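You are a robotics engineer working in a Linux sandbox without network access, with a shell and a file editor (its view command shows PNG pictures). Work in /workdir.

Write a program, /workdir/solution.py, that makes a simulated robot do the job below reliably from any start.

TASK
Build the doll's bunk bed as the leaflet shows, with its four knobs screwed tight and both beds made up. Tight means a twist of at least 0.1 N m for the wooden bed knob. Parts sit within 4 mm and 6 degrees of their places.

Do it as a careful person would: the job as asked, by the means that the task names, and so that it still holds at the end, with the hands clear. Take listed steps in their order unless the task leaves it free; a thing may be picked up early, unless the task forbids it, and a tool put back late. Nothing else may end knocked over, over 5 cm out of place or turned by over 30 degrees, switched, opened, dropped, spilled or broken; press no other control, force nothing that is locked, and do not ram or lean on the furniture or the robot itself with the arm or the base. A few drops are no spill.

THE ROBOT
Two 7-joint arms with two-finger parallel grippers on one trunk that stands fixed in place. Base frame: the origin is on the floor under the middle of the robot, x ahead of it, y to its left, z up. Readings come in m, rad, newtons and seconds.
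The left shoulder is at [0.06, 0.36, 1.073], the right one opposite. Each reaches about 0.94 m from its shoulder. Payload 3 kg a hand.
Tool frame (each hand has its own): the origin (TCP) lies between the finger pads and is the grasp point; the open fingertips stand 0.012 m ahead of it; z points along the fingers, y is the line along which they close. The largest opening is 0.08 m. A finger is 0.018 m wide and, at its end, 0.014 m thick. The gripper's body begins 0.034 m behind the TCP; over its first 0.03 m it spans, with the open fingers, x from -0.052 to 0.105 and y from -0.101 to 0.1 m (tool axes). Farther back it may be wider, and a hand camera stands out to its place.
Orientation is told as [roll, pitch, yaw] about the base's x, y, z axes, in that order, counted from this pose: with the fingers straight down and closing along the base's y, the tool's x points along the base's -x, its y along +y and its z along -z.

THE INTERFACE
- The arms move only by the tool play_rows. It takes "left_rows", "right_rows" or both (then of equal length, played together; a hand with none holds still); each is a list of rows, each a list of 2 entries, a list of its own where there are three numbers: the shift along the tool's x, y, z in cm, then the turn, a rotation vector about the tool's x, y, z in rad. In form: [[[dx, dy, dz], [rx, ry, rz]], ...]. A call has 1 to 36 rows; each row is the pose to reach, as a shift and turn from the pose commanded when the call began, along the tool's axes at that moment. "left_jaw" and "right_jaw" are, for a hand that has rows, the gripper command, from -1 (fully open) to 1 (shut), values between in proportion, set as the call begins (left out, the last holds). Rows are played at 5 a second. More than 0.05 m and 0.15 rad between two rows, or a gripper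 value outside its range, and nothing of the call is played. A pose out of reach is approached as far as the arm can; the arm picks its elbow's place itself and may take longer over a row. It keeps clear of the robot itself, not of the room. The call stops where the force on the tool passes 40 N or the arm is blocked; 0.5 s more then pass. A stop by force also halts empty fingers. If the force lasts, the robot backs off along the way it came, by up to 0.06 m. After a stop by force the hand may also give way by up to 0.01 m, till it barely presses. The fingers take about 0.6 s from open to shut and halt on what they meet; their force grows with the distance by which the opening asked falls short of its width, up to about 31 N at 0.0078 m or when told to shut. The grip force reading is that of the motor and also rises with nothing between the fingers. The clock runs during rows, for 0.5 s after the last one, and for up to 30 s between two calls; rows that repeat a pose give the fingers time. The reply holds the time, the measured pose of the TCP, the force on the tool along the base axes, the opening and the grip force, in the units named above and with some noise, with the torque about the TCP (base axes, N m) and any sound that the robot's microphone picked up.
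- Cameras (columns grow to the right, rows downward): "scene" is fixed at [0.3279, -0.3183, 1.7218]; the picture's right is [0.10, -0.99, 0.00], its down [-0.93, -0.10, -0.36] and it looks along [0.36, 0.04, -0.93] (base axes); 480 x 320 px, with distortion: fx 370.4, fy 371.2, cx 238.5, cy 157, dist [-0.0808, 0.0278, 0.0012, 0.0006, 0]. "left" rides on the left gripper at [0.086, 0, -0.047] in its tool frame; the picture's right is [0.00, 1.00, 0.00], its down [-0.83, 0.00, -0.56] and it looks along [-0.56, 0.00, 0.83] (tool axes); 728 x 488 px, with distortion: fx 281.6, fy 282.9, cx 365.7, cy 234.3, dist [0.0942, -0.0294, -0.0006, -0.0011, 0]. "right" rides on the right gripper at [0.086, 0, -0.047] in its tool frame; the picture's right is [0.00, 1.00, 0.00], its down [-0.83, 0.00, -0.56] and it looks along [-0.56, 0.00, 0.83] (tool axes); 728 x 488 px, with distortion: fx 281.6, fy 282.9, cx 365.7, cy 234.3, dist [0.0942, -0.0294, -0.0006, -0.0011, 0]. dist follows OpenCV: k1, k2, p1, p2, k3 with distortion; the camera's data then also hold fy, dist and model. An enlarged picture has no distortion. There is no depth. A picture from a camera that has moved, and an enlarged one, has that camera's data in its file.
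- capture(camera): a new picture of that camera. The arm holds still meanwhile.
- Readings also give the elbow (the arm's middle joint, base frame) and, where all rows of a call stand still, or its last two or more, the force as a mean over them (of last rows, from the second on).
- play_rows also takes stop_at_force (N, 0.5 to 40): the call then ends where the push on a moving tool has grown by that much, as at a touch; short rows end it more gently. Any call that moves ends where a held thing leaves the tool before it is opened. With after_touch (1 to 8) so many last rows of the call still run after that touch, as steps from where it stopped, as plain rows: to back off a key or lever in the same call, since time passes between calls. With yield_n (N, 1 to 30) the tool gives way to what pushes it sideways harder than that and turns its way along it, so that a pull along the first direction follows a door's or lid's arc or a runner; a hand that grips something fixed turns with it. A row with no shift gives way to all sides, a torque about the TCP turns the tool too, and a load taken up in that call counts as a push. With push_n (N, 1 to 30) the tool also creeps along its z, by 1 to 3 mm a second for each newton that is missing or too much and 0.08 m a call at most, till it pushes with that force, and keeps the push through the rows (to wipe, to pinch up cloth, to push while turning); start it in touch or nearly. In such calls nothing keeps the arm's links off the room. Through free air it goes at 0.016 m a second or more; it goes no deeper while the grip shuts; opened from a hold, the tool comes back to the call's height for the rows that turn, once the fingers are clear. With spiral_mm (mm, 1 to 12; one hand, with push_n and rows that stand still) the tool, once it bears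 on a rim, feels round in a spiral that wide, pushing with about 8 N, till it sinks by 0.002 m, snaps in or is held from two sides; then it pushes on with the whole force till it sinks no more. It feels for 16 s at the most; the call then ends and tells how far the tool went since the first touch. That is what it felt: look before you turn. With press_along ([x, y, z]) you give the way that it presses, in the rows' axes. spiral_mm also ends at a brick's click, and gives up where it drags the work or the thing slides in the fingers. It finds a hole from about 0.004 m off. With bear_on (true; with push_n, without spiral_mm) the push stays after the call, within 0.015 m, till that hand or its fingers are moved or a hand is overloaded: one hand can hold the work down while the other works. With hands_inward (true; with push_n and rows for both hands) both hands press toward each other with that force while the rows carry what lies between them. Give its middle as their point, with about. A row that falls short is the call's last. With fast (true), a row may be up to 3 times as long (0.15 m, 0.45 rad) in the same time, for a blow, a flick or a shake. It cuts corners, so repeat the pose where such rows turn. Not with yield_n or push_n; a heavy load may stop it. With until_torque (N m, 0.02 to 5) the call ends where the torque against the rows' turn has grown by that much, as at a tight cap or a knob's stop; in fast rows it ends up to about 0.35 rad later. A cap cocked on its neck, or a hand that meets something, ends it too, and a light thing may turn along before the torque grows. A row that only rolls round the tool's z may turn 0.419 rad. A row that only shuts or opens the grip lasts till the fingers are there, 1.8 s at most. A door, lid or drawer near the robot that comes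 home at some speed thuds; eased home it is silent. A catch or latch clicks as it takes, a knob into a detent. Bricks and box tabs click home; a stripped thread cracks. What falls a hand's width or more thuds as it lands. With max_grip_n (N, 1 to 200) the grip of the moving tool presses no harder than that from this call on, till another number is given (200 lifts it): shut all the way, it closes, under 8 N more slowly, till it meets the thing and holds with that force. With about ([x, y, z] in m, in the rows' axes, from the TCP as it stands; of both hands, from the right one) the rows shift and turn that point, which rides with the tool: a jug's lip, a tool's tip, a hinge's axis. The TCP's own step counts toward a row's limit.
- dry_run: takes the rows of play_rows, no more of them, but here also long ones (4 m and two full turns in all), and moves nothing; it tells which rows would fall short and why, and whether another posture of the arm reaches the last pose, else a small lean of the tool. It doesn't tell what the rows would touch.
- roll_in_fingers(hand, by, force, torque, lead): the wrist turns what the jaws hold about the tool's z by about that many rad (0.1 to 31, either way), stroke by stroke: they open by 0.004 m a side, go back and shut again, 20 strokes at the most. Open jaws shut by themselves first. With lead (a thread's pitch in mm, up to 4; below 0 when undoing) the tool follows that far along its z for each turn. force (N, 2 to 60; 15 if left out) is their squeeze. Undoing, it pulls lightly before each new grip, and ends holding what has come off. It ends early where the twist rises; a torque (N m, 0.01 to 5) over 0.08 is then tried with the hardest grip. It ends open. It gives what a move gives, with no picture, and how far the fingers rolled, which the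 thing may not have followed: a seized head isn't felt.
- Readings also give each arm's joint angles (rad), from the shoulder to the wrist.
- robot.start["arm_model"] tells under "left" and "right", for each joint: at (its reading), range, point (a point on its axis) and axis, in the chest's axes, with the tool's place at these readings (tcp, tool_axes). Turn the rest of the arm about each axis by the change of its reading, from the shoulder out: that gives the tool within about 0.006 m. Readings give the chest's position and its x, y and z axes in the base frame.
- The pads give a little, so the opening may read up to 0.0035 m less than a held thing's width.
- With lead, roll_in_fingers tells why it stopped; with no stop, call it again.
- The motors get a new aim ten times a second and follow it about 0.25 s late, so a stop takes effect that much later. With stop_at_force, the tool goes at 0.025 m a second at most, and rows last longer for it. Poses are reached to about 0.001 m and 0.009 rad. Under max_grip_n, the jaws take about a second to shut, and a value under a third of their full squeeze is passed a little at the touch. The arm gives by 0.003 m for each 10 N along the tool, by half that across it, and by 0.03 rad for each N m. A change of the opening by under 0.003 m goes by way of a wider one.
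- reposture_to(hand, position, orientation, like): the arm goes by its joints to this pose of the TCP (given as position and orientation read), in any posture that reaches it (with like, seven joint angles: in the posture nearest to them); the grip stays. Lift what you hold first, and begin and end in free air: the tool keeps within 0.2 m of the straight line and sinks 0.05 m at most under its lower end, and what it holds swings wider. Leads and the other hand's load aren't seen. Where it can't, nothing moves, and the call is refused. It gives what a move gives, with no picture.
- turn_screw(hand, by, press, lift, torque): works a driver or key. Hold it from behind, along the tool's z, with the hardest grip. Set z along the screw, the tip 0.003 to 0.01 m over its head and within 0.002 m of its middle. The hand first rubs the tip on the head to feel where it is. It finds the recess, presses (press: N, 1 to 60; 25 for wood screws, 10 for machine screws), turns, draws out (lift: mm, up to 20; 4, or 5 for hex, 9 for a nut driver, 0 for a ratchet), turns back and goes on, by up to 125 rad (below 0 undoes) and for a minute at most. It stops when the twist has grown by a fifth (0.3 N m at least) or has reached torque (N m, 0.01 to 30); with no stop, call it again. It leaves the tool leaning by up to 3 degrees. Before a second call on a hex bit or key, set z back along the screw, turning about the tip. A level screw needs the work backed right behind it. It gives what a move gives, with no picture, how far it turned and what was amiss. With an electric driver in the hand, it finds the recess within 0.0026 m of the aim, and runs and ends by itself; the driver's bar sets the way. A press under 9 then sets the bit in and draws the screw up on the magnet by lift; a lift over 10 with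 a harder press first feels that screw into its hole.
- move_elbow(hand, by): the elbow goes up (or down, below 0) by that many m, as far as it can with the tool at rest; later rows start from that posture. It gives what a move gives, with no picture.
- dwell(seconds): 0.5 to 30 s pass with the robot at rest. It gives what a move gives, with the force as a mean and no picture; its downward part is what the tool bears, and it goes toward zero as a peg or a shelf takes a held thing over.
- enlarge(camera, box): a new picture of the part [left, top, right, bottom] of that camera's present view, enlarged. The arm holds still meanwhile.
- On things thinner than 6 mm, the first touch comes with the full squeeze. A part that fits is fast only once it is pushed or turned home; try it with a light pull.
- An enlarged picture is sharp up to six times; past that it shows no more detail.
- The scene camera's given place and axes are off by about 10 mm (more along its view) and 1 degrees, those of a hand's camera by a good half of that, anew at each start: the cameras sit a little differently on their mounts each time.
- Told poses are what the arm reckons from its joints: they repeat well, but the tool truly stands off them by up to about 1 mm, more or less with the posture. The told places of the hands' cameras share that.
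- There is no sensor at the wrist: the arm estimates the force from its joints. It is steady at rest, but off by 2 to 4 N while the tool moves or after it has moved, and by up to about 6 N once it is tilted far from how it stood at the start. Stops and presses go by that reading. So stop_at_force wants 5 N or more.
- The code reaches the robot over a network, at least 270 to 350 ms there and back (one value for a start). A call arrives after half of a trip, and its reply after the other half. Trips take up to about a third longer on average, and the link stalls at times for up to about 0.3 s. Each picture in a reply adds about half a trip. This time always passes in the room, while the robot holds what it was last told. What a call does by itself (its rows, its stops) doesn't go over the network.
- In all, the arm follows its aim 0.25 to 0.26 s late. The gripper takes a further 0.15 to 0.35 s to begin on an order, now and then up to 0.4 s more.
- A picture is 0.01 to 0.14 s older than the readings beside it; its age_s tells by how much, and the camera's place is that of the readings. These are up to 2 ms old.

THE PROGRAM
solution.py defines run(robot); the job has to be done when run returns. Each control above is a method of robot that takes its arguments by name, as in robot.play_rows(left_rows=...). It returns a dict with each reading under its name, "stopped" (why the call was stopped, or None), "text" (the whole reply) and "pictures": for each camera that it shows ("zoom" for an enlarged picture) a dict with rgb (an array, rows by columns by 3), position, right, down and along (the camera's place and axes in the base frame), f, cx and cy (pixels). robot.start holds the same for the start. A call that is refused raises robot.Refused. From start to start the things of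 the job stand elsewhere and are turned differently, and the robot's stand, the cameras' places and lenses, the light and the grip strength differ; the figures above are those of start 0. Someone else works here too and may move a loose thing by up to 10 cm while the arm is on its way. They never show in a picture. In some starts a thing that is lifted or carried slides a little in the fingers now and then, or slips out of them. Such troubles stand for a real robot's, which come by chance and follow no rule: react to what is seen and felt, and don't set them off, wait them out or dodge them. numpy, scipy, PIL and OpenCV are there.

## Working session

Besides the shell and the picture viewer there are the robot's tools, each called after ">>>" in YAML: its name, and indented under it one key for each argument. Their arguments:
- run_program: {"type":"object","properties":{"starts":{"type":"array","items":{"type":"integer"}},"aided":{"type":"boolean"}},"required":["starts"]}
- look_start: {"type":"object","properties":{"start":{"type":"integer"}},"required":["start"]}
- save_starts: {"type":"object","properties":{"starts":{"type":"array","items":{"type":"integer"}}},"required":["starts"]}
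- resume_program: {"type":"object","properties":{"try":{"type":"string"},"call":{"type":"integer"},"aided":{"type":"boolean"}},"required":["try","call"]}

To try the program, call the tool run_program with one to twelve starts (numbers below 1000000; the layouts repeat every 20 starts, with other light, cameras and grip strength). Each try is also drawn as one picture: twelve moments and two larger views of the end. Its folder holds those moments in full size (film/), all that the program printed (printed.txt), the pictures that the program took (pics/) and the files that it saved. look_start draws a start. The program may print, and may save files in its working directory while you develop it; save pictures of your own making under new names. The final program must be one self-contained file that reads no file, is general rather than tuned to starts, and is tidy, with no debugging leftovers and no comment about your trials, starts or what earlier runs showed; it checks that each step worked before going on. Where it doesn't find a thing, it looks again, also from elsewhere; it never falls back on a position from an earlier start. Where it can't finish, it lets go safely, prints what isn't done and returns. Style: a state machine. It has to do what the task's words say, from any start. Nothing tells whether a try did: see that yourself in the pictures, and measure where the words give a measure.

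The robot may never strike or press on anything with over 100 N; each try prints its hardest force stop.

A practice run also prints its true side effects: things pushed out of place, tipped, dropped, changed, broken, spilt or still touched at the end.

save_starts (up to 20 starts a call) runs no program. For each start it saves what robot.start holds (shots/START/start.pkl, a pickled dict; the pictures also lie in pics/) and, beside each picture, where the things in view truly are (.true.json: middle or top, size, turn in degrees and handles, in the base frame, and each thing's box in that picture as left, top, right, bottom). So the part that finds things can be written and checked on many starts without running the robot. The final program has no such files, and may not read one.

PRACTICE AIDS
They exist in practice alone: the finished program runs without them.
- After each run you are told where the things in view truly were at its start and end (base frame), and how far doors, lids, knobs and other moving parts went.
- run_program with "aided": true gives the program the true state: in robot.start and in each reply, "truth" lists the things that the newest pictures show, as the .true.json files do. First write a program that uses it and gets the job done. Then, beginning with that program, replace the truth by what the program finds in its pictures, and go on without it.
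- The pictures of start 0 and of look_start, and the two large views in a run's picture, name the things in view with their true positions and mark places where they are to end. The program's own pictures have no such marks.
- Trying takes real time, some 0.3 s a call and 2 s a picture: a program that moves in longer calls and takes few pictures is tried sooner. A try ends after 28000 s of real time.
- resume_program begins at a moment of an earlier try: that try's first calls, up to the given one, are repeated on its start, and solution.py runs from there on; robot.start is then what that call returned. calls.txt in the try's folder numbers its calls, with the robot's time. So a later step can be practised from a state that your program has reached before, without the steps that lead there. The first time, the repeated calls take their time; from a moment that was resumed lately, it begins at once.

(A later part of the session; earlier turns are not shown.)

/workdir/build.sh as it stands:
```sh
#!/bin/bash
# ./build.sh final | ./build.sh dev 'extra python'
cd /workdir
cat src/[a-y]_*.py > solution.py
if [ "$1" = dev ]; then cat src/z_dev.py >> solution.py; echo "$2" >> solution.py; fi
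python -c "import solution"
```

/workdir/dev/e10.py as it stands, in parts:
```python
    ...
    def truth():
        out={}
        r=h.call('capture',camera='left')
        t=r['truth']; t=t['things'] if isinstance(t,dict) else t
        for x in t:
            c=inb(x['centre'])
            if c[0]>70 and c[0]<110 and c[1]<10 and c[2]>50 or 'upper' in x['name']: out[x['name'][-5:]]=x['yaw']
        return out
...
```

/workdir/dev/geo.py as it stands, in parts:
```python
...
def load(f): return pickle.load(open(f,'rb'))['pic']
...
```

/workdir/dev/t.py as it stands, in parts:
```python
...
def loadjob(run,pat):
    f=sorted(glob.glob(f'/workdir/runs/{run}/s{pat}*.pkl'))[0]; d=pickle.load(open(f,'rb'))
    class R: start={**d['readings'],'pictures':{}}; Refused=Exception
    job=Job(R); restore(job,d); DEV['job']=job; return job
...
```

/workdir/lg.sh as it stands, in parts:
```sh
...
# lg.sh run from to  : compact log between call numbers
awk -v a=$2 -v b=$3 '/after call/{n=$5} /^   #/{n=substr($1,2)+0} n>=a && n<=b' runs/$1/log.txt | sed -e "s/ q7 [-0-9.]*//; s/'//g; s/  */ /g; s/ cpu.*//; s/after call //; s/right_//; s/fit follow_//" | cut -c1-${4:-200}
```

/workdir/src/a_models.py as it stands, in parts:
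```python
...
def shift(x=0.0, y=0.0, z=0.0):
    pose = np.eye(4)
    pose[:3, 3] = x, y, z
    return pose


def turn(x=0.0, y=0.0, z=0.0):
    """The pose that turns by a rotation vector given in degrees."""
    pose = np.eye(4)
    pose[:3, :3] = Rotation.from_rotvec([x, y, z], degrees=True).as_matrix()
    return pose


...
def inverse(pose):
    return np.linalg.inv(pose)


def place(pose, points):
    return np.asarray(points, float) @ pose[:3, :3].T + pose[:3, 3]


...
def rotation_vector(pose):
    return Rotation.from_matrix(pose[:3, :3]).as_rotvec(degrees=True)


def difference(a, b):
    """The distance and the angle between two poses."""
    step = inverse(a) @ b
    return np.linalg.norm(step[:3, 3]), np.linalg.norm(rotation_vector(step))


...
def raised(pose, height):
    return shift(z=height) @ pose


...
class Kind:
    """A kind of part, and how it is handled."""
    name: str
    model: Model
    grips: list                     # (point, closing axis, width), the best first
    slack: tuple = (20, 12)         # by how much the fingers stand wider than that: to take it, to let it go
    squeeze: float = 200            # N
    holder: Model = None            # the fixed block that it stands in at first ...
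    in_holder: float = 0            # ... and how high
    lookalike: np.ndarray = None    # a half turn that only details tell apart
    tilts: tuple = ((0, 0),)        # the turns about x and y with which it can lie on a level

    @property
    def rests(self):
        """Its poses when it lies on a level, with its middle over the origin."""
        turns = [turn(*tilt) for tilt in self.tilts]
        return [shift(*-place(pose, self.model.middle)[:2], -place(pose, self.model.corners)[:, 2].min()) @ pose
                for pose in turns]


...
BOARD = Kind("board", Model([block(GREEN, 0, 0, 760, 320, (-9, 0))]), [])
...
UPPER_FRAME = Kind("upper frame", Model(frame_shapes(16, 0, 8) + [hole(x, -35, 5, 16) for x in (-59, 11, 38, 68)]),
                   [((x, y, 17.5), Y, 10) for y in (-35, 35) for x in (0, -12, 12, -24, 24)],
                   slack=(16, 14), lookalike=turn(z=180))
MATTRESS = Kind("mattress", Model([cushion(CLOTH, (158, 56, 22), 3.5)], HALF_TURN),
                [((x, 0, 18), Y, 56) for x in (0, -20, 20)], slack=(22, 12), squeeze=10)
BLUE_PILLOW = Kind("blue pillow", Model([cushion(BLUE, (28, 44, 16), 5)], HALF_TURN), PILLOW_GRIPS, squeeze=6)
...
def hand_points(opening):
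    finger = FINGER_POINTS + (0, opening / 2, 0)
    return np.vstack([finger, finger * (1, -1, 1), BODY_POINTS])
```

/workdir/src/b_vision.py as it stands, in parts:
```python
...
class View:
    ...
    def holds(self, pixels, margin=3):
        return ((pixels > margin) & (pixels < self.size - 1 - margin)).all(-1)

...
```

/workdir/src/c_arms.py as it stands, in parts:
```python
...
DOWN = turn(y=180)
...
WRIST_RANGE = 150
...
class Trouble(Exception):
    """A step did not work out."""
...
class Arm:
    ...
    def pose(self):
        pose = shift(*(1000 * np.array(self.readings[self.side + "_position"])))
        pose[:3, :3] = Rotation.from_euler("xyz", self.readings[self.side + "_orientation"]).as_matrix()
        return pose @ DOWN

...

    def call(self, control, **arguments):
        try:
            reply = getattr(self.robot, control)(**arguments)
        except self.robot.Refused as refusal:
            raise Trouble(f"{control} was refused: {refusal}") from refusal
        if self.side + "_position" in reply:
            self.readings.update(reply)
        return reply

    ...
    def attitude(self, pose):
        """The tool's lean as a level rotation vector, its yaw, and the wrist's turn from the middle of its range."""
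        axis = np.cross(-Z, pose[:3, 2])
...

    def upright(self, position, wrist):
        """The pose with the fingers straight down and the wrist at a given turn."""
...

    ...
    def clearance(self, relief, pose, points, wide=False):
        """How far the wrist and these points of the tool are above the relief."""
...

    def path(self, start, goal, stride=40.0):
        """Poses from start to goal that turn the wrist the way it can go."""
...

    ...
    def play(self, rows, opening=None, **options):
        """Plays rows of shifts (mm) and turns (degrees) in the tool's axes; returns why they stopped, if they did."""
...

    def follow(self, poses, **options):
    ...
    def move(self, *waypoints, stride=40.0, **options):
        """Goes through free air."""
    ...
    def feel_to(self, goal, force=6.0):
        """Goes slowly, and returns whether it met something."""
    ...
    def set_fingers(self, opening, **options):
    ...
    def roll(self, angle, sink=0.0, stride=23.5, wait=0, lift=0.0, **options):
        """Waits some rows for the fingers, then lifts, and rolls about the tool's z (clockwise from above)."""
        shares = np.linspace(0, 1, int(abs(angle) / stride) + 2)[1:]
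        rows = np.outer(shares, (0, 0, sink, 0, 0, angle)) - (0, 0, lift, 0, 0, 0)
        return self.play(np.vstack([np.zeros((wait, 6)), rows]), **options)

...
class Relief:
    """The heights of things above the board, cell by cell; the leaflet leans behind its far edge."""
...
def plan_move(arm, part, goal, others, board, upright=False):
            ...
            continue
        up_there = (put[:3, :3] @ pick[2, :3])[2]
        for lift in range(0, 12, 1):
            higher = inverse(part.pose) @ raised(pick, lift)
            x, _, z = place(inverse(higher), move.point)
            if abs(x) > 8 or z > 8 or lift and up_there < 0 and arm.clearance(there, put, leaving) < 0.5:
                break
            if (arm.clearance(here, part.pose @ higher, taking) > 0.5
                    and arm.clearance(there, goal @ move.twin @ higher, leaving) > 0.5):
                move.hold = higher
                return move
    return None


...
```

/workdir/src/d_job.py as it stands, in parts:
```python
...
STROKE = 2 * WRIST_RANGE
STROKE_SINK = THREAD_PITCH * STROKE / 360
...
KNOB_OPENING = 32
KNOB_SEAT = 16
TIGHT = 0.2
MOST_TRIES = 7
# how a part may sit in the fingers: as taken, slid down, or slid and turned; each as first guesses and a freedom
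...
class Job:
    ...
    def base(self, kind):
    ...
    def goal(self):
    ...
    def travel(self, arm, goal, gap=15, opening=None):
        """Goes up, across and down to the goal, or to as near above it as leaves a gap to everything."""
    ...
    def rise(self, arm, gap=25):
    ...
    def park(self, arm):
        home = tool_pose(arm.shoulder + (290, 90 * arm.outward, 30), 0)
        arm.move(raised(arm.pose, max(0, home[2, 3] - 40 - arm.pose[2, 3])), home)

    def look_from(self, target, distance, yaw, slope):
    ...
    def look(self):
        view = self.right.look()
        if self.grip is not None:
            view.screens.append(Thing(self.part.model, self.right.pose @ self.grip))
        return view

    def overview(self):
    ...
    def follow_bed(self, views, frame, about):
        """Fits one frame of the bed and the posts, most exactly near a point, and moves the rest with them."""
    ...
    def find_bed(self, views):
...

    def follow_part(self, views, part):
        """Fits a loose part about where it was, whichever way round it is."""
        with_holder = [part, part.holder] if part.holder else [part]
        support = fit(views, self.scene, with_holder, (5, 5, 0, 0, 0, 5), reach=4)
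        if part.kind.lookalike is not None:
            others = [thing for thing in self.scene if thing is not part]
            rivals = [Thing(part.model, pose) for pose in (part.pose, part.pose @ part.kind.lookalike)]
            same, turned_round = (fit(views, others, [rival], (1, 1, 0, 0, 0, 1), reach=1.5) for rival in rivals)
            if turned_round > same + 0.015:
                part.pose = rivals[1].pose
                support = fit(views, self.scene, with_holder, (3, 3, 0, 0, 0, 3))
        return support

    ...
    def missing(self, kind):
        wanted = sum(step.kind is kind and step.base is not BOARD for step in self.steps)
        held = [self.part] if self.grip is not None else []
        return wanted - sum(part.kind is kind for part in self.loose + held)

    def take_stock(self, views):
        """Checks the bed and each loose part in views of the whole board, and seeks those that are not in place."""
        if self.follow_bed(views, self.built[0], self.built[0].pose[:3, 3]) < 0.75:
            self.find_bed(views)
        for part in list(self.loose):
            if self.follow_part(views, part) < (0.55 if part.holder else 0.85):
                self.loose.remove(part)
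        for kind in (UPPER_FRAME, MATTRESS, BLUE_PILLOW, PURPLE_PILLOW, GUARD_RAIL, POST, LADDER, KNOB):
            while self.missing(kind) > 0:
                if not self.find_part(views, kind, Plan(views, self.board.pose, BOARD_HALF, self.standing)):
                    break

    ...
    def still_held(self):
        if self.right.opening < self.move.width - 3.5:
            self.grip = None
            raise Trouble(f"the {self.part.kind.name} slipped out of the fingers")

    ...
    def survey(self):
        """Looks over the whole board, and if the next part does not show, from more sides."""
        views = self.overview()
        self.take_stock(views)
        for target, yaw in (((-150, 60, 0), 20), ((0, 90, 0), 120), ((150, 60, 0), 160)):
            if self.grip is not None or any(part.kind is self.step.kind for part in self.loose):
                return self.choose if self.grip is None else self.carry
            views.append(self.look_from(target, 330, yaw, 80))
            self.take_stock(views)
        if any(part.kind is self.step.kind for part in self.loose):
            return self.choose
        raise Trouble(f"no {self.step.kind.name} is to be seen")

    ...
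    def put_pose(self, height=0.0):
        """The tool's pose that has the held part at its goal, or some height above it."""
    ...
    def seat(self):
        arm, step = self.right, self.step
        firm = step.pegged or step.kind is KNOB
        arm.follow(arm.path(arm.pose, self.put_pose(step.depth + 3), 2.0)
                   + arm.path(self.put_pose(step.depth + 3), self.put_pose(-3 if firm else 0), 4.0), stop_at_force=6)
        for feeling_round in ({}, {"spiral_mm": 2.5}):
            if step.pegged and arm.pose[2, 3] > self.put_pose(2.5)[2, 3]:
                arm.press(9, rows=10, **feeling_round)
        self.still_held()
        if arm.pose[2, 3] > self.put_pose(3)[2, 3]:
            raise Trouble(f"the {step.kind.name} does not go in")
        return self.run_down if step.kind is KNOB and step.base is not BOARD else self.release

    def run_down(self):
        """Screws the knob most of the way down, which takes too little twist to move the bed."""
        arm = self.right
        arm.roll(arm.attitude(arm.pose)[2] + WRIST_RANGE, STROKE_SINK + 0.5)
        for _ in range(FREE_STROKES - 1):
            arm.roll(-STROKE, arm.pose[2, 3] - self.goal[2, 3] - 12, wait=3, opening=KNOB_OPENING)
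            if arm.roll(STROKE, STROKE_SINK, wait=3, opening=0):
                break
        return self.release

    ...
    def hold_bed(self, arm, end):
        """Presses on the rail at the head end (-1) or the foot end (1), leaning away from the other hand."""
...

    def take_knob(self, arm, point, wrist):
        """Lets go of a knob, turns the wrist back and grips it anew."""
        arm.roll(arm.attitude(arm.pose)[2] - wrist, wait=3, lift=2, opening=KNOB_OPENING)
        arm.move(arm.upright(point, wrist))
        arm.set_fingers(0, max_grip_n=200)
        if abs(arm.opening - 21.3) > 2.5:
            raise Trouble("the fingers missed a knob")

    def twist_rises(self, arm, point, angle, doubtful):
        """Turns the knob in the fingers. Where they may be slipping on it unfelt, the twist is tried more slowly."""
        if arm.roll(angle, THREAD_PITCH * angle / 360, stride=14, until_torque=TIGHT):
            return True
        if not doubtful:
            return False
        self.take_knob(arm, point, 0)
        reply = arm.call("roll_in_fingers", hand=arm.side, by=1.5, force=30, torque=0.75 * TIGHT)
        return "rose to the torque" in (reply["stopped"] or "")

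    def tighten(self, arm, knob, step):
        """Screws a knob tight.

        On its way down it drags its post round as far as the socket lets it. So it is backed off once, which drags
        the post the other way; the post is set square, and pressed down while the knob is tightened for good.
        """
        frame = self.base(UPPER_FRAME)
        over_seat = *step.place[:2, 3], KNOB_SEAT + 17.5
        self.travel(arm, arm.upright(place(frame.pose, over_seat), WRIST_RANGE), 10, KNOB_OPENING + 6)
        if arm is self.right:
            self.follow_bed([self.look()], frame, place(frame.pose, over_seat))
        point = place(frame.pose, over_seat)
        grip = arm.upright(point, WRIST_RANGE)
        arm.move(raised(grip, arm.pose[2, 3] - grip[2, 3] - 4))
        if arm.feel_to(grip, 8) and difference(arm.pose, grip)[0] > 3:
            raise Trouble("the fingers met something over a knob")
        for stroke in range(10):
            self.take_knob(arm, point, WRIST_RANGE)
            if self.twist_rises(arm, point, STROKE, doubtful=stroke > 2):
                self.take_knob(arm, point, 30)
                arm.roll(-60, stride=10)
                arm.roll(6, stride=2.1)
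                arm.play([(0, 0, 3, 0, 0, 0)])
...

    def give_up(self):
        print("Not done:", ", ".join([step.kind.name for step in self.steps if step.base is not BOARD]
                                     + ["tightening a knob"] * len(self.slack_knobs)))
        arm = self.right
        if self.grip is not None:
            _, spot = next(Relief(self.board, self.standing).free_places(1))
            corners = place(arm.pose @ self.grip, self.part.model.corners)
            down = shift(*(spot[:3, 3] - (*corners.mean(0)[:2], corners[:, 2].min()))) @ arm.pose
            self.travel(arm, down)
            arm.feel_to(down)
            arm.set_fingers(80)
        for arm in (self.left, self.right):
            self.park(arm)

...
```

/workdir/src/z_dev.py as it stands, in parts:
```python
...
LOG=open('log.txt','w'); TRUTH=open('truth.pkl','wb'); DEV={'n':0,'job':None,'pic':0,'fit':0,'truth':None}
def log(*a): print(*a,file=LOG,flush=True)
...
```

```bash
cd /workdir && grep -h -E "left the tool|left the|slipped" runs/019_*/log.txt | sed -e "s/ q7 [-0-9.]*//; s/'//g; s/  */ /g" | cut -c1-260 | head; python - <<'E'
import pickle
f=open('/workdir/runs/019_start28/truth.pkl','rb')
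L=[]
try:
    while True: L.append(pickle.load(f))
except EOFError: pass
for x in L[-1][2]:
    if 'knob' in x['name'] or 'post' in x['name']: print(x); 
E
```

```text
TROUBLE the post slipped out of the fingers
 #126 t=244.9 r 14 {} [237.1 59.8 51.1] wr 89 w 0.0 g 24.7 F [0.0, -1.2, 3.5] Tz -0.08 stopped in row 2 (right hand): the held thing left the tool; the commanded pose is now the measured one 
TROUBLE the right hand did not arrive: stopped in row 2 (right hand): the held thing left the tool; the commanded pose is now the measured one
TROUBLE the upper frame slipped out of the fingers
 #24 t=66.6 r 10 {} [ 2.5 -16.6 78.2] wr 78 w 41.5 g 0.1 F [-0.4, -1.5, 0.2] Tz 0.04 stopped in row 10 (right hand): the held thing left the tool; the commanded pose is now the measured one 
TROUBLE the right hand did not arrive: stopped in row 10 (right hand): the held thing left the tool; the commanded pose is now the measured one
TROUBLE the mattress slipped out of the fingers
{'name': 'bed post', 'centre': [0.582, -0.153, 0.811], 'size': [0.014, 0.014, 0.114], 'yaw': -52.0, 'tilt': 0, 'foot_top_z': [0.754, 0.868]}
{'name': 'bed post', 'centre': [0.691, -0.294, 0.811], 'size': [0.014, 0.014, 0.114], 'yaw': -58.0, 'tilt': 0, 'foot_top_z': [0.754, 0.868]}
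{'name': 'bed post', 'centre': [0.642, -0.106, 0.811], 'size': [0.014, 0.014, 0.114], 'yaw': -52.0, 'tilt': 0, 'foot_top_z': [0.754, 0.868]}
{'name': 'bed post', 'centre': [0.751, -0.247, 0.811], 'size': [0.014, 0.014, 0.114], 'yaw': -55.0, 'tilt': 0, 'foot_top_z': [0.754, 0.868]}
{'name': 'wooden bed knob', 'centre': [0.691, -0.294, 0.87], 'size': [0.022, 0.022, 0.02], 'yaw': -128.0, 'tilt': 0, 'foot_top_z': [0.86, 0.88]}
{'name': 'wooden bed knob', 'centre': [0.642, -0.106, 0.872], 'size': [0.022, 0.022, 0.02], 'yaw': -14.0, 'tilt': 0, 'foot_top_z': [0.862, 0.883]}
{'name': 'wooden bed knob', 'centre': [0.582, -0.153, 0.872], 'size': [0.022, 0.022, 0.02], 'yaw': -30.0, 'tilt': 0, 'foot_top_z': [0.862, 0.882]}
{'name': 'wooden bed knob', 'centre': [0.751, -0.247, 0.872], 'size': [0.022, 0.022, 0.02], 'yaw': -10.0, 'tilt': 0, 'foot_top_z': [0.862, 0.883]}
```

```bash
cd /workdir && sed -n 66,80p runs/019_start31/log.txt | sed -e "s/ q7 [-0-9.]*//; s/'//g; s/  */ /g" | cut -c1-330; for d in runs/019_*; do grep -m1 -A2 "== release" $d/log.txt | sed -n 2p | sed -e "s/ q7 [-0-9.]*//; s/'//g; s/  */ /g" | cut -c1-110; done
```

```text
 TRUE held doll mattress off in tool [-1. 0.3 1.1] tilt 0 yaw -45.0
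 held mattress v[25] sup 0.98 [ -0.4 -13.5 48.8 0. 0.1 0.1] slid [-0.3 -0.7 0.3] [ 0. -0.1 -0.1]
 fit follow_bed lower frame v[25] sup 0.96 [ 1. 29.9 -0.3 0. 0. 0.2] moved [ 0.7 0. -0. 0. 0. 0.2]
 #26 t=68.4 r 3 {} [ 1.3 28.4 71.2] wr 76 w 55.6 g 10.1 F [-0.2, -1.7, -0.3] Tz 0.08 
 #27 t=69.9 r 3 {stop_at_force: 8} [ 1.8 29.7 61.2] wr 76 w 55.6 g 10.3 F [-1.1, -3.0, 0.3] Tz 0.05 
 TRUE held doll mattress off in tool [-1.1 1.1 -0.2] tilt 0 yaw -45.0
 held mattress v[28] sup 0.97 [ 1.4 30.9 39. 0.1 -0.2 0.1] slid [-0.1 -0.4 -1.2] [ 0. -0. -0.]
== seat after call 28 step mattress/15 cpu 25
 #29 t=72.9 r 7 {stop_at_force: 6} [ 1.1 29. 44.2] wr 76 w 55.6 g 9.5 F [-2.1, -2.1, 2.4] Tz 0.06 
== release after call 29 step mattress/15 cpu 25
 #30 t=74.2 r 1 {right_jaw: -0.7} [ 0.9 28.9 44.2] wr 76 w 67.5 g 0.0 F [0.6, -2.3, -0.4] Tz 0.0 stopped in row 1 (right hand): the force on the tool passed its limit at 40 N (the readings are from after the stop); the commande [stops so far: 1, the hardest at 40 N]
 #31 t=76.0 r 5 {} [ 1.3 29.1 78.9] wr 76 w 67.6 g 0.1 F [2.2, -4.3, -1.4] Tz -0.1 [stops so far: 1, the hardest at 40 N]
== check after call 31 step mattress/15 cpu 25
 fit follow_bed lower frame v[32] sup 0.95 [ 1.3 31.3 -0.6 0. 0. 0. ] moved [ 0.3 1.4 -0.3 0. 0. -0.2]
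 fit sits_right mattress v[32] sup 0.98 [ 0.9 30.4 21.8 -0.1 -0.4 0.4] moved [-0.4 -0.9 1.4 -0.1 -0.4 0.4]
 #30 t=79.0 r 1 {right_jaw: -0.7} [ 0.6 29.3 44.4] wr 76 w 67.8 g 0.1 F [0.2, 1.2, 1.0] Tz 0.13 
 #32 t=76.2 r 1 {right_jaw: -0.7} [ 0.4 27.9 50.2] wr 75 w 68.5 g 0.1 F [1.2, -0.6, 1.2] Tz 0.28 
 #30 t=77.2 r 1 {right_jaw: -0.7} [-0.2 29.6 44.4] wr 76 w 67.7 g 0.1 F [0.5, -1.1, 1.1] Tz -0.04 
 #30 t=75.7 r 1 {right_jaw: -0.7} [ 2.1 29.8 44.6] wr 75 w 67.5 g 0.1 F [0.7, -1.4, 2.4] Tz 0.03 
 #30 t=76.2 r 1 {right_jaw: -0.7} [ 1.9 29.9 44.7] wr 76 w 67.6 g 0.0 F [0.2, 0.3, 0.9] Tz 0.0 
 #30 t=74.2 r 1 {right_jaw: -0.7} [ 0.9 28.9 44.2] wr 76 w 67.5 g 0.0 F [0.6, -2.3, -0.4] Tz 0.0 stopped in ro
 #30 t=77.0 r 1 {right_jaw: -0.7} [ 0.2 29.5 44.7] wr 76 w 67.5 g 0.1 F [-0.5, -0.8, 1.3] Tz -0.05 
 #43 t=100.3 r 1 {right_jaw: -0.7} [ 0.5 28.9 46.7] wr 75 w 67.9 g 0.1 F [-0.3, -0.7, 0.8] Tz 0.06 
 #30 t=77.1 r 1 {right_jaw: -0.7} [ 2.1 29.1 45.1] wr 76 w 67.5 g 0.1 F [0.1, 0.5, 0.7] Tz 0.05 
 #30 t=75.2 r 1 {right_jaw: -0.7} [ 2.2 30.3 45.4] wr 76 w 67.7 g 0.0 F [-0.1, -0.5, -1.3] Tz 0.12 
 #30 t=76.0 r 1 {right_jaw: -0.7} [ 1. 29. 45.5] wr 75 w 67.8 g 0.1 F [-0.5, -1.8, 1.8] Tz -0.14 
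```

```bash
cd /workdir && cp -r src src_019 && python - <<'E'
import re
def sub(f,a,b):
    s=open(f).read(); assert s.count(a)==1,(f,a,s.count(a)); open(f,'w').write(s.replace(a,b))
A,C,D='src/a_models.py','src/c_arms.py','src/d_job.py'
sub(A,"""    squeeze: float = 200            # N
""","""    squeeze: float = 200            # N
    fall: float = 0                 # how far short of its place it may be let go, where the fingers have no room
""")
sub(A,"slack=(22, 12), squeeze=10)","slack=(22, 12), squeeze=10, fall=3.5)")
sub(C,"""        shares = np.linspace(0, 1, int(abs(angle) / stride) + 2)[1:]
""","""        shares = np.linspace(0, 1, int(abs(angle) / stride) + 2)[0 if lift else 1:]
""")
sub(C,"""    def call(self, control""","""    def holds(self, width):
        return self.opening > width - 3.5 and self.readings[self.side + "_finger_force"] > 1.5

    def call(self, control""")
sub(C,"goal @ move.twin @ higher, leaving) > 0.5):","goal @ move.twin @ higher, leaving) > 0.5 - kind.fall):")
sub(D,"""        if self.right.opening < self.move.width - 3.5:
            self.grip = None
            raise""","""        if not self.right.holds(self.move.width):
            raise""")
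sub(D,"""        arm.follow(arm.path(arm.pose, self.put_pose(step.depth + 3), 2.0)
                   + arm.path(self.put_pose(step.depth + 3), self.put_pose(-3 if firm else 0), 4.0), stop_at_force=6)
""","""        leaving = hand_points(self.move.width + step.kind.slack[1])
        short = 0 if firm else max(0, 1.5 - arm.clearance(Relief(self.board, self.standing), self.put_pose(), leaving))
        arm.follow(arm.path(arm.pose, self.put_pose(step.depth + 3), 2.0)
                   + arm.path(self.put_pose(step.depth + 3), self.put_pose(-3 if firm else short), 4.0), stop_at_force=6)
""")
sub(D,"""        if arm.pose[2, 3] > self.put_pose(3)[2, 3]:
""","""        if arm.pose[2, 3] > self.put_pose(max(short + 2.5, 3, step.depth / 2))[2, 3]:
""")
sub(D,"""            arm.roll(-STROKE, arm.pose[2, 3] - self.goal[2, 3] - 12, wait=3, opening=KNOB_OPENING)""",
"""            arm.roll(-STROKE, wait=3, lift=self.goal[2, 3] + 12 - arm.pose[2, 3], opening=KNOB_OPENING)""")
s=open(D).read()
a=s.index("    def take_knob("); b=s.index("    def give_up(")
s=s[:a]+'''    def take_knob(self, arm, point, wrist):
        """Lets go of a knob, turns the wrist back and grips it anew."""
        arm.roll(arm.attitude(arm.pose)[2] - wrist, wait=3, lift=2, opening=KNOB_OPENING)
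        arm.move(arm.upright(point, wrist))
        arm.set_fingers(0, max_grip_n=KNOB_SQUEEZE)
        if abs(arm.opening - 21.3) > 2.5:
            raise Trouble("the fingers missed a knob")

    def is_tight(self, arm, point):
        self.take_knob(arm, point, 0)
        reply = arm.call("roll_in_fingers", hand=arm.side, by=1.0, force=KNOB_SQUEEZE, torque=TIGHT)
        return "rose to the torque" in (reply["stopped"] or "")

    def tighten(self, arm, knob, step):
        """Screws a knob tight.

        On its way down it drags its post round as far as the socket lets it. So it is backed off once, which drags
        the post the other way; the post is set square, and pressed down while the knob is tightened for good.
        """
        frame = self.base(UPPER_FRAME)
        over_seat = *step.place[:2, 3], KNOB_SEAT + 17.5
        self.travel(arm, arm.upright(place(frame.pose, over_seat), WRIST_RANGE), 10, KNOB_OPENING + 6)
        if arm is self.right:
            self.follow_bed([self.look()], frame, place(frame.pose, over_seat))
        point = place(frame.pose, over_seat)
        grip = arm.upright(point, WRIST_RANGE)
        arm.move(raised(grip, arm.pose[2, 3] - grip[2, 3] - 4))
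        if arm.feel_to(grip, 8) and difference(arm.pose, grip)[0] > 3:
            raise Trouble("the fingers met something over a knob")
        for stroke in range(10):
            self.take_knob(arm, point, WRIST_RANGE)
            resists = arm.roll(STROKE, STROKE_SINK, stride=14, until_torque=1.5 * TIGHT)
            if (resists or stroke >= 2) and self.is_tight(arm, point):
                self.take_knob(arm, point, 30)
                arm.roll(-60, stride=10)
                arm.roll(6, stride=2.1)
                arm.play([(0, 0, 3, 0, 0, 0)])
                arm.roll(90, stride=8)
                if self.is_tight(arm, point):
                    knob.pose = frame.pose @ shift(*step.place[:2, 3], KNOB_SEAT)
                    return
        raise Trouble("a knob does not get tight")

    def tighten_knobs(self):
        """One hand keeps the bed from turning while the other tightens the two knobs at the far end."""
        for worker, helper, end in ((self.right, self.left, 1), (self.left, self.right, -1)):
            knobs = [(knob, step) for knob, step in self.slack_knobs if step.place[0, 3] * end > 0]
            if not knobs:
                continue
            self.travel(worker, worker.upright(place(self.base(UPPER_FRAME).pose, (130 * end, 0, 70)), 90))
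            try:
                self.hold_bed(helper, -end)
                for knob, step in knobs:
                    self.tighten(worker, knob, step)
                    self.slack_knobs.remove((knob, step))
            finally:
                worker.set_fingers(KNOB_OPENING)
                self.rise(worker)
                self.rise(helper)
        self.park(self.left)
        self.tries = 0
        return self.choose

    # -- states: trouble, and the end

    def recover(self):
        arm = self.right
        if not self.built:
            return self.find_board
        if self.grip is not None and arm.holds(self.move.width):
            self.rise(arm)
            self.check_bed(self.overview())
            return self.carry
        self.grip = None
        if arm.opening > 2:
            arm.set_fingers(min(arm.opening + 8, 80))
        self.rise(arm)
        self.park(self.left)
        return self.survey

'''+s[b:]
open(D,'w').write(s)
sub(D,"TIGHT = 0.2\n","KNOB_SQUEEZE = 28\nTIGHT = 0.13\n")
sub(D,"""        arm.move(raised(arm.pose, max(0, home[2, 3] - 40 - arm.pose[2, 3])), home)
""","""        if difference(arm.pose, home)[0] > 10:
            arm.move(raised(arm.pose, max(0, home[2, 3] - 40 - arm.pose[2, 3])), home)
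""")
sub(D,"""    def follow_part(self, views, part):""","""    def check_bed(self, views):
        if self.follow_bed(views, self.built[0], self.built[0].pose[:3, 3]) < 0.75:
            self.find_bed(views)

    def follow_part(self, views, part):""")
sub(D,"""        if self.follow_bed(views, self.built[0], self.built[0].pose[:3, 3]) < 0.75:
            self.find_bed(views)
        for part in list(self.loose):
            if self.follow_part(views, part) < (0.55 if part.holder else 0.85):""","""        self.check_bed(views)
        for part in list(self.loose):
            if self.follow_part(views, part) < (0.55 if part.holder else 0.8):""")
sub(D,"""        wanted = sum(step.kind is kind and step.base is not BOARD for step in self.steps)
        held = [self.part] if self.grip is not None else []
        return wanted - sum(part.kind is kind for part in self.loose + held)""","""        wanted = sum(step.kind is kind and step.base is not BOARD for step in self.steps)
        return wanted - sum(part.kind is kind for part in self.loose)""")
sub(D,"""            if self.grip is not None or any(part.kind is self.step.kind for part in self.loose):
                return self.choose if self.grip is None else self.carry
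""","""            if any(part.kind is self.step.kind for part in self.loose):
                return self.choose
""")
sub(D,"""        if self.grip is not None:
            _, spot""","""        if self.grip is not None and arm.holds(self.move.width):
            _, spot""")
E
grep -n "def travel" -A12 src/d_job.py
```

```text
73:    def travel(self, arm, goal, gap=15, opening=None):
74-        """Goes up, across and down to the goal, or to as near above it as leaves a gap to everything."""
75-        points = hand_points(max(arm.opening, opening or 0))
76-        if self.grip is not None and arm is self.right:
77-            points = np.vstack([points, place(self.grip, self.part.model.points)])
78-        relief, start = Relief(self.board, self.standing), arm.pose
79-        end = raised(goal, max(0, gap - arm.clearance(relief, goal, points, wide=True)))
80-        height = max(pose[2, 3] + 15 - arm.clearance(relief, pose, points, wide=True)
81-                     for pose in [start, *arm.path(start, end, 15)])
82-        arm.move(*(raised(pose, max(0, height - pose[2, 3])) for pose in (start, end)), end, opening=opening)
83-
84-    def rise(self, arm, gap=25):
85-        self.travel(arm, arm.pose, gap)
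```

```bash
cd /workdir && cat > dev/mock.py <<'E'
exec(open('/workdir/dev/t.py').read())
class Mock:
    class Refused(Exception): pass
    def __init__(s,job): s.job=job; s.r=job.right.readings; s.n=0; s.width=21.3
    def setpose(s,side,p):
        s.r[side+'_position']=list(p[:3,3]/1000); s.r[side+'_orientation']=list(Rotation.from_matrix((p@inverse(DOWN))[:3,:3]).as_euler('xyz'))
    def play_rows(s,**k):
        side='left' if 'left_rows' in k else 'right'; arm=getattr(s.job,side); rows=k[side+'_rows']; assert 1<=len(rows)<=36,len(rows)
        prev=np.eye(4)
        for i,(d,r) in enumerate(rows):
            p=shift(*(10*np.array(d)))@turn(*np.degrees(r)); st=inverse(prev)@p; rv=np.radians(rotation_vector(st)); dist=np.linalg.norm(st[:3,3])
            lim=0.419 if np.linalg.norm(rv[:2])<1e-3 and dist<0.2 else 0.15
            if dist>50 or np.linalg.norm(rv)>lim: print('   !!! ROW',i,dist,rv)
            prev=p
        stopped=None; end=arm.pose@prev
        if k.get('stop_at_force')==6.0: stopped='force'; end=raised(end,6)
        s.setpose(side,end)
        if side+'_jaw' in k:
            w=(1-k[side+'_jaw'])*40; s.r[side+'_gripper_width']=(s.width if w==0 and len(rows)<2 else w)/1000; s.r[side+'_finger_force']=20. if w==0 else 0
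        return {**s.r,'stopped':stopped,'text':''}
    def roll_in_fingers(s,**k): return {**s.r,'stopped':'the twist rose to the torque','text':''}
if __name__=='__main__':
    job=loadjob('019_start26','222_tighten'); m=Mock(job); job.left.robot=job.right.robot=m
    job.look=lambda:None; job.follow_bed=lambda *a:1
    print(job.tighten_knobs()); LOG.close(); print(''.join(l[:120]+'\n' for l in open('/tmp/log.txt').read().split('\n')[:42]))
E
python dev/mock.py | cut -c1-130
```

```text
<bound method Job.choose of <__main__.Job object at 0x7f751f48f8c0>>
   #223 t=547.4 r 20 {} [117.59  40.82 185.6 ] wr 10 q7 1.548 w 32.1 g 0.1 F [0.2, 1.2, -0.3] Tz -0.03  
   #224 t=547.4 r 12 {} [130.36  27.64 183.75] wr 90 q7 1.548 w 32.1 g 0.1 F [0.2, 1.2, -0.3] Tz -0.03  
   #225 t=547.4 l 21 {'left_jaw': 1.0} [-80.8   41.39 176.4 ] wr 38 q7 -0.054 w 0.0 g 20.0 F [0.2, 0.5, 1.9] Tz -0.02  
   #226 t=547.4 l 10 {'stop_at_force': 6.0} [-80.8   41.39 142.75] wr 38 q7 -0.054 w 0.0 g 20.0 F [0.2, 0.5, 1.9] Tz -0.
   #227 t=547.4 l 6 {'push_n': 10, 'bear_on': True} [-80.8   41.39 142.75] wr 38 q7 -0.054 w 0.0 g 20.0 F [0.2, 0.5, 1.9
   #228 t=547.4 r 10 {'right_jaw': 0.05} [ 86.97  -7.62 173.98] wr 150 q7 1.548 w 38.0 g 0 F [0.2, 1.2, -0.3] Tz -0.03  
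   #229 t=547.4 r 1 {} [ 86.97  -7.62 169.98] wr 150 q7 1.548 w 38.0 g 0 F [0.2, 1.2, -0.3] Tz -0.03  
   #230 t=547.4 r 6 {'stop_at_force': 8} [ 86.97  -7.62 147.25] wr 150 q7 1.548 w 38.0 g 0 F [0.2, 1.2, -0.3] Tz -0.03  
   #231 t=547.4 r 5 {'right_jaw': 0.2} [ 86.97  -7.62 149.25] wr 150 q7 1.548 w 32.0 g 0 F [0.2, 1.2, -0.3] Tz -0.03  
   #232 t=547.4 r 1 {} [ 86.97  -7.62 147.25] wr 150 q7 1.548 w 32.0 g 0 F [0.2, 1.2, -0.3] Tz -0.03  
   #233 t=547.4 r 1 {'max_grip_n': 28, 'right_jaw': 1.0} [ 86.97  -7.62 147.25] wr 150 q7 1.548 w 21.3 g 20.0 F [0.2, 1.
   #234 t=547.4 r 22 {'until_torque': 0.2} [ 86.97  -7.62 146.42] wr -150 q7 1.548 w 21.3 g 20.0 F [0.2, 1.2, -0.3] Tz -
   #235 t=547.4 r 17 {'right_jaw': 0.2} [ 86.97  -7.62 148.42] wr 150 q7 1.548 w 32.0 g 0 F [0.2, 1.2, -0.3] Tz -0.03  
   #236 t=547.4 r 1 {} [ 86.97  -7.62 147.25] wr 150 q7 1.548 w 32.0 g 0 F [0.2, 1.2, -0.3] Tz -0.03  
   #237 t=547.4 r 1 {'max_grip_n': 28, 'right_jaw': 1.0} [ 86.97  -7.62 147.25] wr 150 q7 1.548 w 21.3 g 20.0 F [0.2, 1.
   #238 t=547.4 r 22 {'until_torque': 0.2} [ 86.97  -7.62 146.42] wr -150 q7 1.548 w 21.3 g 20.0 F [0.2, 1.2, -0.3] Tz -
   #239 t=547.4 r 17 {'right_jaw': 0.2} [ 86.97  -7.62 148.42] wr 150 q7 1.548 w 32.0 g 0 F [0.2, 1.2, -0.3] Tz -0.03  
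   #240 t=547.4 r 1 {} [ 86.97  -7.62 147.25] wr 150 q7 1.548 w 32.0 g 0 F [0.2, 1.2, -0.3] Tz -0.03  
   #241 t=547.4 r 1 {'max_grip_n': 28, 'right_jaw': 1.0} [ 86.97  -7.62 147.25] wr 150 q7 1.548 w 21.3 g 20.0 F [0.2, 1.
   #242 t=547.4 r 22 {'until_torque': 0.2} [ 86.97  -7.62 146.42] wr -150 q7 1.548 w 21.3 g 20.0 F [0.2, 1.2, -0.3] Tz -
   #243 t=547.4 r 11 {'right_jaw': 0.2} [ 86.97  -7.62 148.42] wr 0 q7 1.548 w 32.0 g 0 F [0.2, 1.2, -0.3] Tz -0.03  
   #244 t=547.4 r 1 {} [ 86.97  -7.62 147.25] wr 0 q7 1.548 w 32.0 g 0 F [0.2, 1.2, -0.3] Tz -0.03  
   #245 t=547.4 r 1 {'max_grip_n': 28, 'right_jaw': 1.0} [ 86.97  -7.62 147.25] wr 0 q7 1.548 w 21.3 g 20.0 F [0.2, 1.2,
   #246 t=547.4 r roll_in_fingers {'hand': 'right', 'by': 1.0, 'force': 28, 'torque': 0.13} [ 86.97  -7.62 147.25] wr 0 
   #247 t=547.4 r 6 {'right_jaw': 0.2} [ 86.97  -7.62 149.25] wr 30 q7 1.548 w 32.0 g 0 F [0.2, 1.2, -0.3] Tz -0.03  
   #248 t=547.4 r 1 {} [ 86.97  -7.62 147.25] wr 30 q7 1.548 w 32.0 g 0 F [0.2, 1.2, -0.3] Tz -0.03  
   #249 t=547.4 r 1 {'max_grip_n': 28, 'right_jaw': 1.0} [ 86.97  -7.62 147.25] wr 30 q7 1.548 w 21.3 g 20.0 F [0.2, 1.2
   #250 t=547.4 r 7 {} [ 86.97  -7.62 147.25] wr 90 q7 1.548 w 21.3 g 20.0 F [0.2, 1.2, -0.3] Tz -0.03  
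   #251 t=547.4 r 3 {} [ 86.97  -7.62 147.25] wr 84 q7 1.548 w 21.3 g 20.0 F [0.2, 1.2, -0.3] Tz -0.03  
   #252 t=547.4 r 1 {} [ 86.97  -7.62 144.25] wr 84 q7 1.548 w 21.3 g 20.0 F [0.2, 1.2, -0.3] Tz -0.03  
   #253 t=547.4 r 12 {} [ 86.97  -7.62 144.25] wr -6 q7 1.548 w 21.3 g 20.0 F [0.2, 1.2, -0.3] Tz -0.03  
   #254 t=547.4 r 5 {'right_jaw': 0.2} [ 86.97  -7.62 146.25] wr 0 q7 1.548 w 32.0 g 0 F [0.2, 1.2, -0.3] Tz -0.03  
   #255 t=547.4 r 1 {} [ 86.97  -7.62 147.25] wr 0 q7 1.548 w 32.0 g 0 F [0.2, 1.2, -0.3] Tz -0.03  
   #256 t=547.4 r 1 {'max_grip_n': 28, 'right_jaw': 1.0} [ 86.97  -7.62 147.25] wr 0 q7 1.548 w 21.3 g 20.0 F [0.2, 1.2,
   #257 t=547.4 r roll_in_fingers {'hand': 'right', 'by': 1.0, 'force': 28, 'torque': 0.13} [ 86.97  -7.62 147.25] wr 0 
   #258 t=547.4 r 22 {'right_jaw': 0.05} [ 91.91  68.22 178.98] wr 150 q7 1.548 w 38.0 g 0 F [0.2, 1.2, -0.3] Tz -0.03  
   #259 t=547.4 r 2 {'right_jaw': 0.05} [ 91.91  68.22 173.98] wr 150 q7 1.548 w 38.0 g 0 F [0.2, 1.2, -0.3] Tz -0.03  
   #260 t=547.4 r 1 {} [ 91.91  68.22 169.98] wr 150 q7 1.548 w 38.0 g 0 F [0.2, 1.2, -0.3] Tz -0.03  
   #261 t=547.4 r 6 {'stop_at_force': 8} [ 91.91  68.22 147.25] wr 150 q7 1.548 w 38.0 g 0 F [0.2, 1.2, -0.3] Tz -0.03  
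   #262 t=547.4 r 5 {'right_jaw': 0.2} [ 91.91  68.22 149.25] wr 150 q7 1.548 w 32.0 g 0 F [0.2, 1.2, -0.3] Tz -0.03  
   #263 t=547.4 r 1 {} [ 91.91  68.22 147.25] wr 150 q7 1.548 w 32.0 g 0 F [0.2, 1.2, -0.3] Tz -0.03  
   #264 t=547.4 r 1 {'max_grip_n': 28, 'right_jaw': 1.0} [ 91.91  68.22 147.25] wr 150 q7 1.548 w 21.3 g 20.0 F [0.2, 1.
```

```bash
cd /workdir && ./build.sh dev 'STOP=lambda job,name: job.tries>=5 or job.right.readings["t"]>1700'
```

```text
(no output)
```

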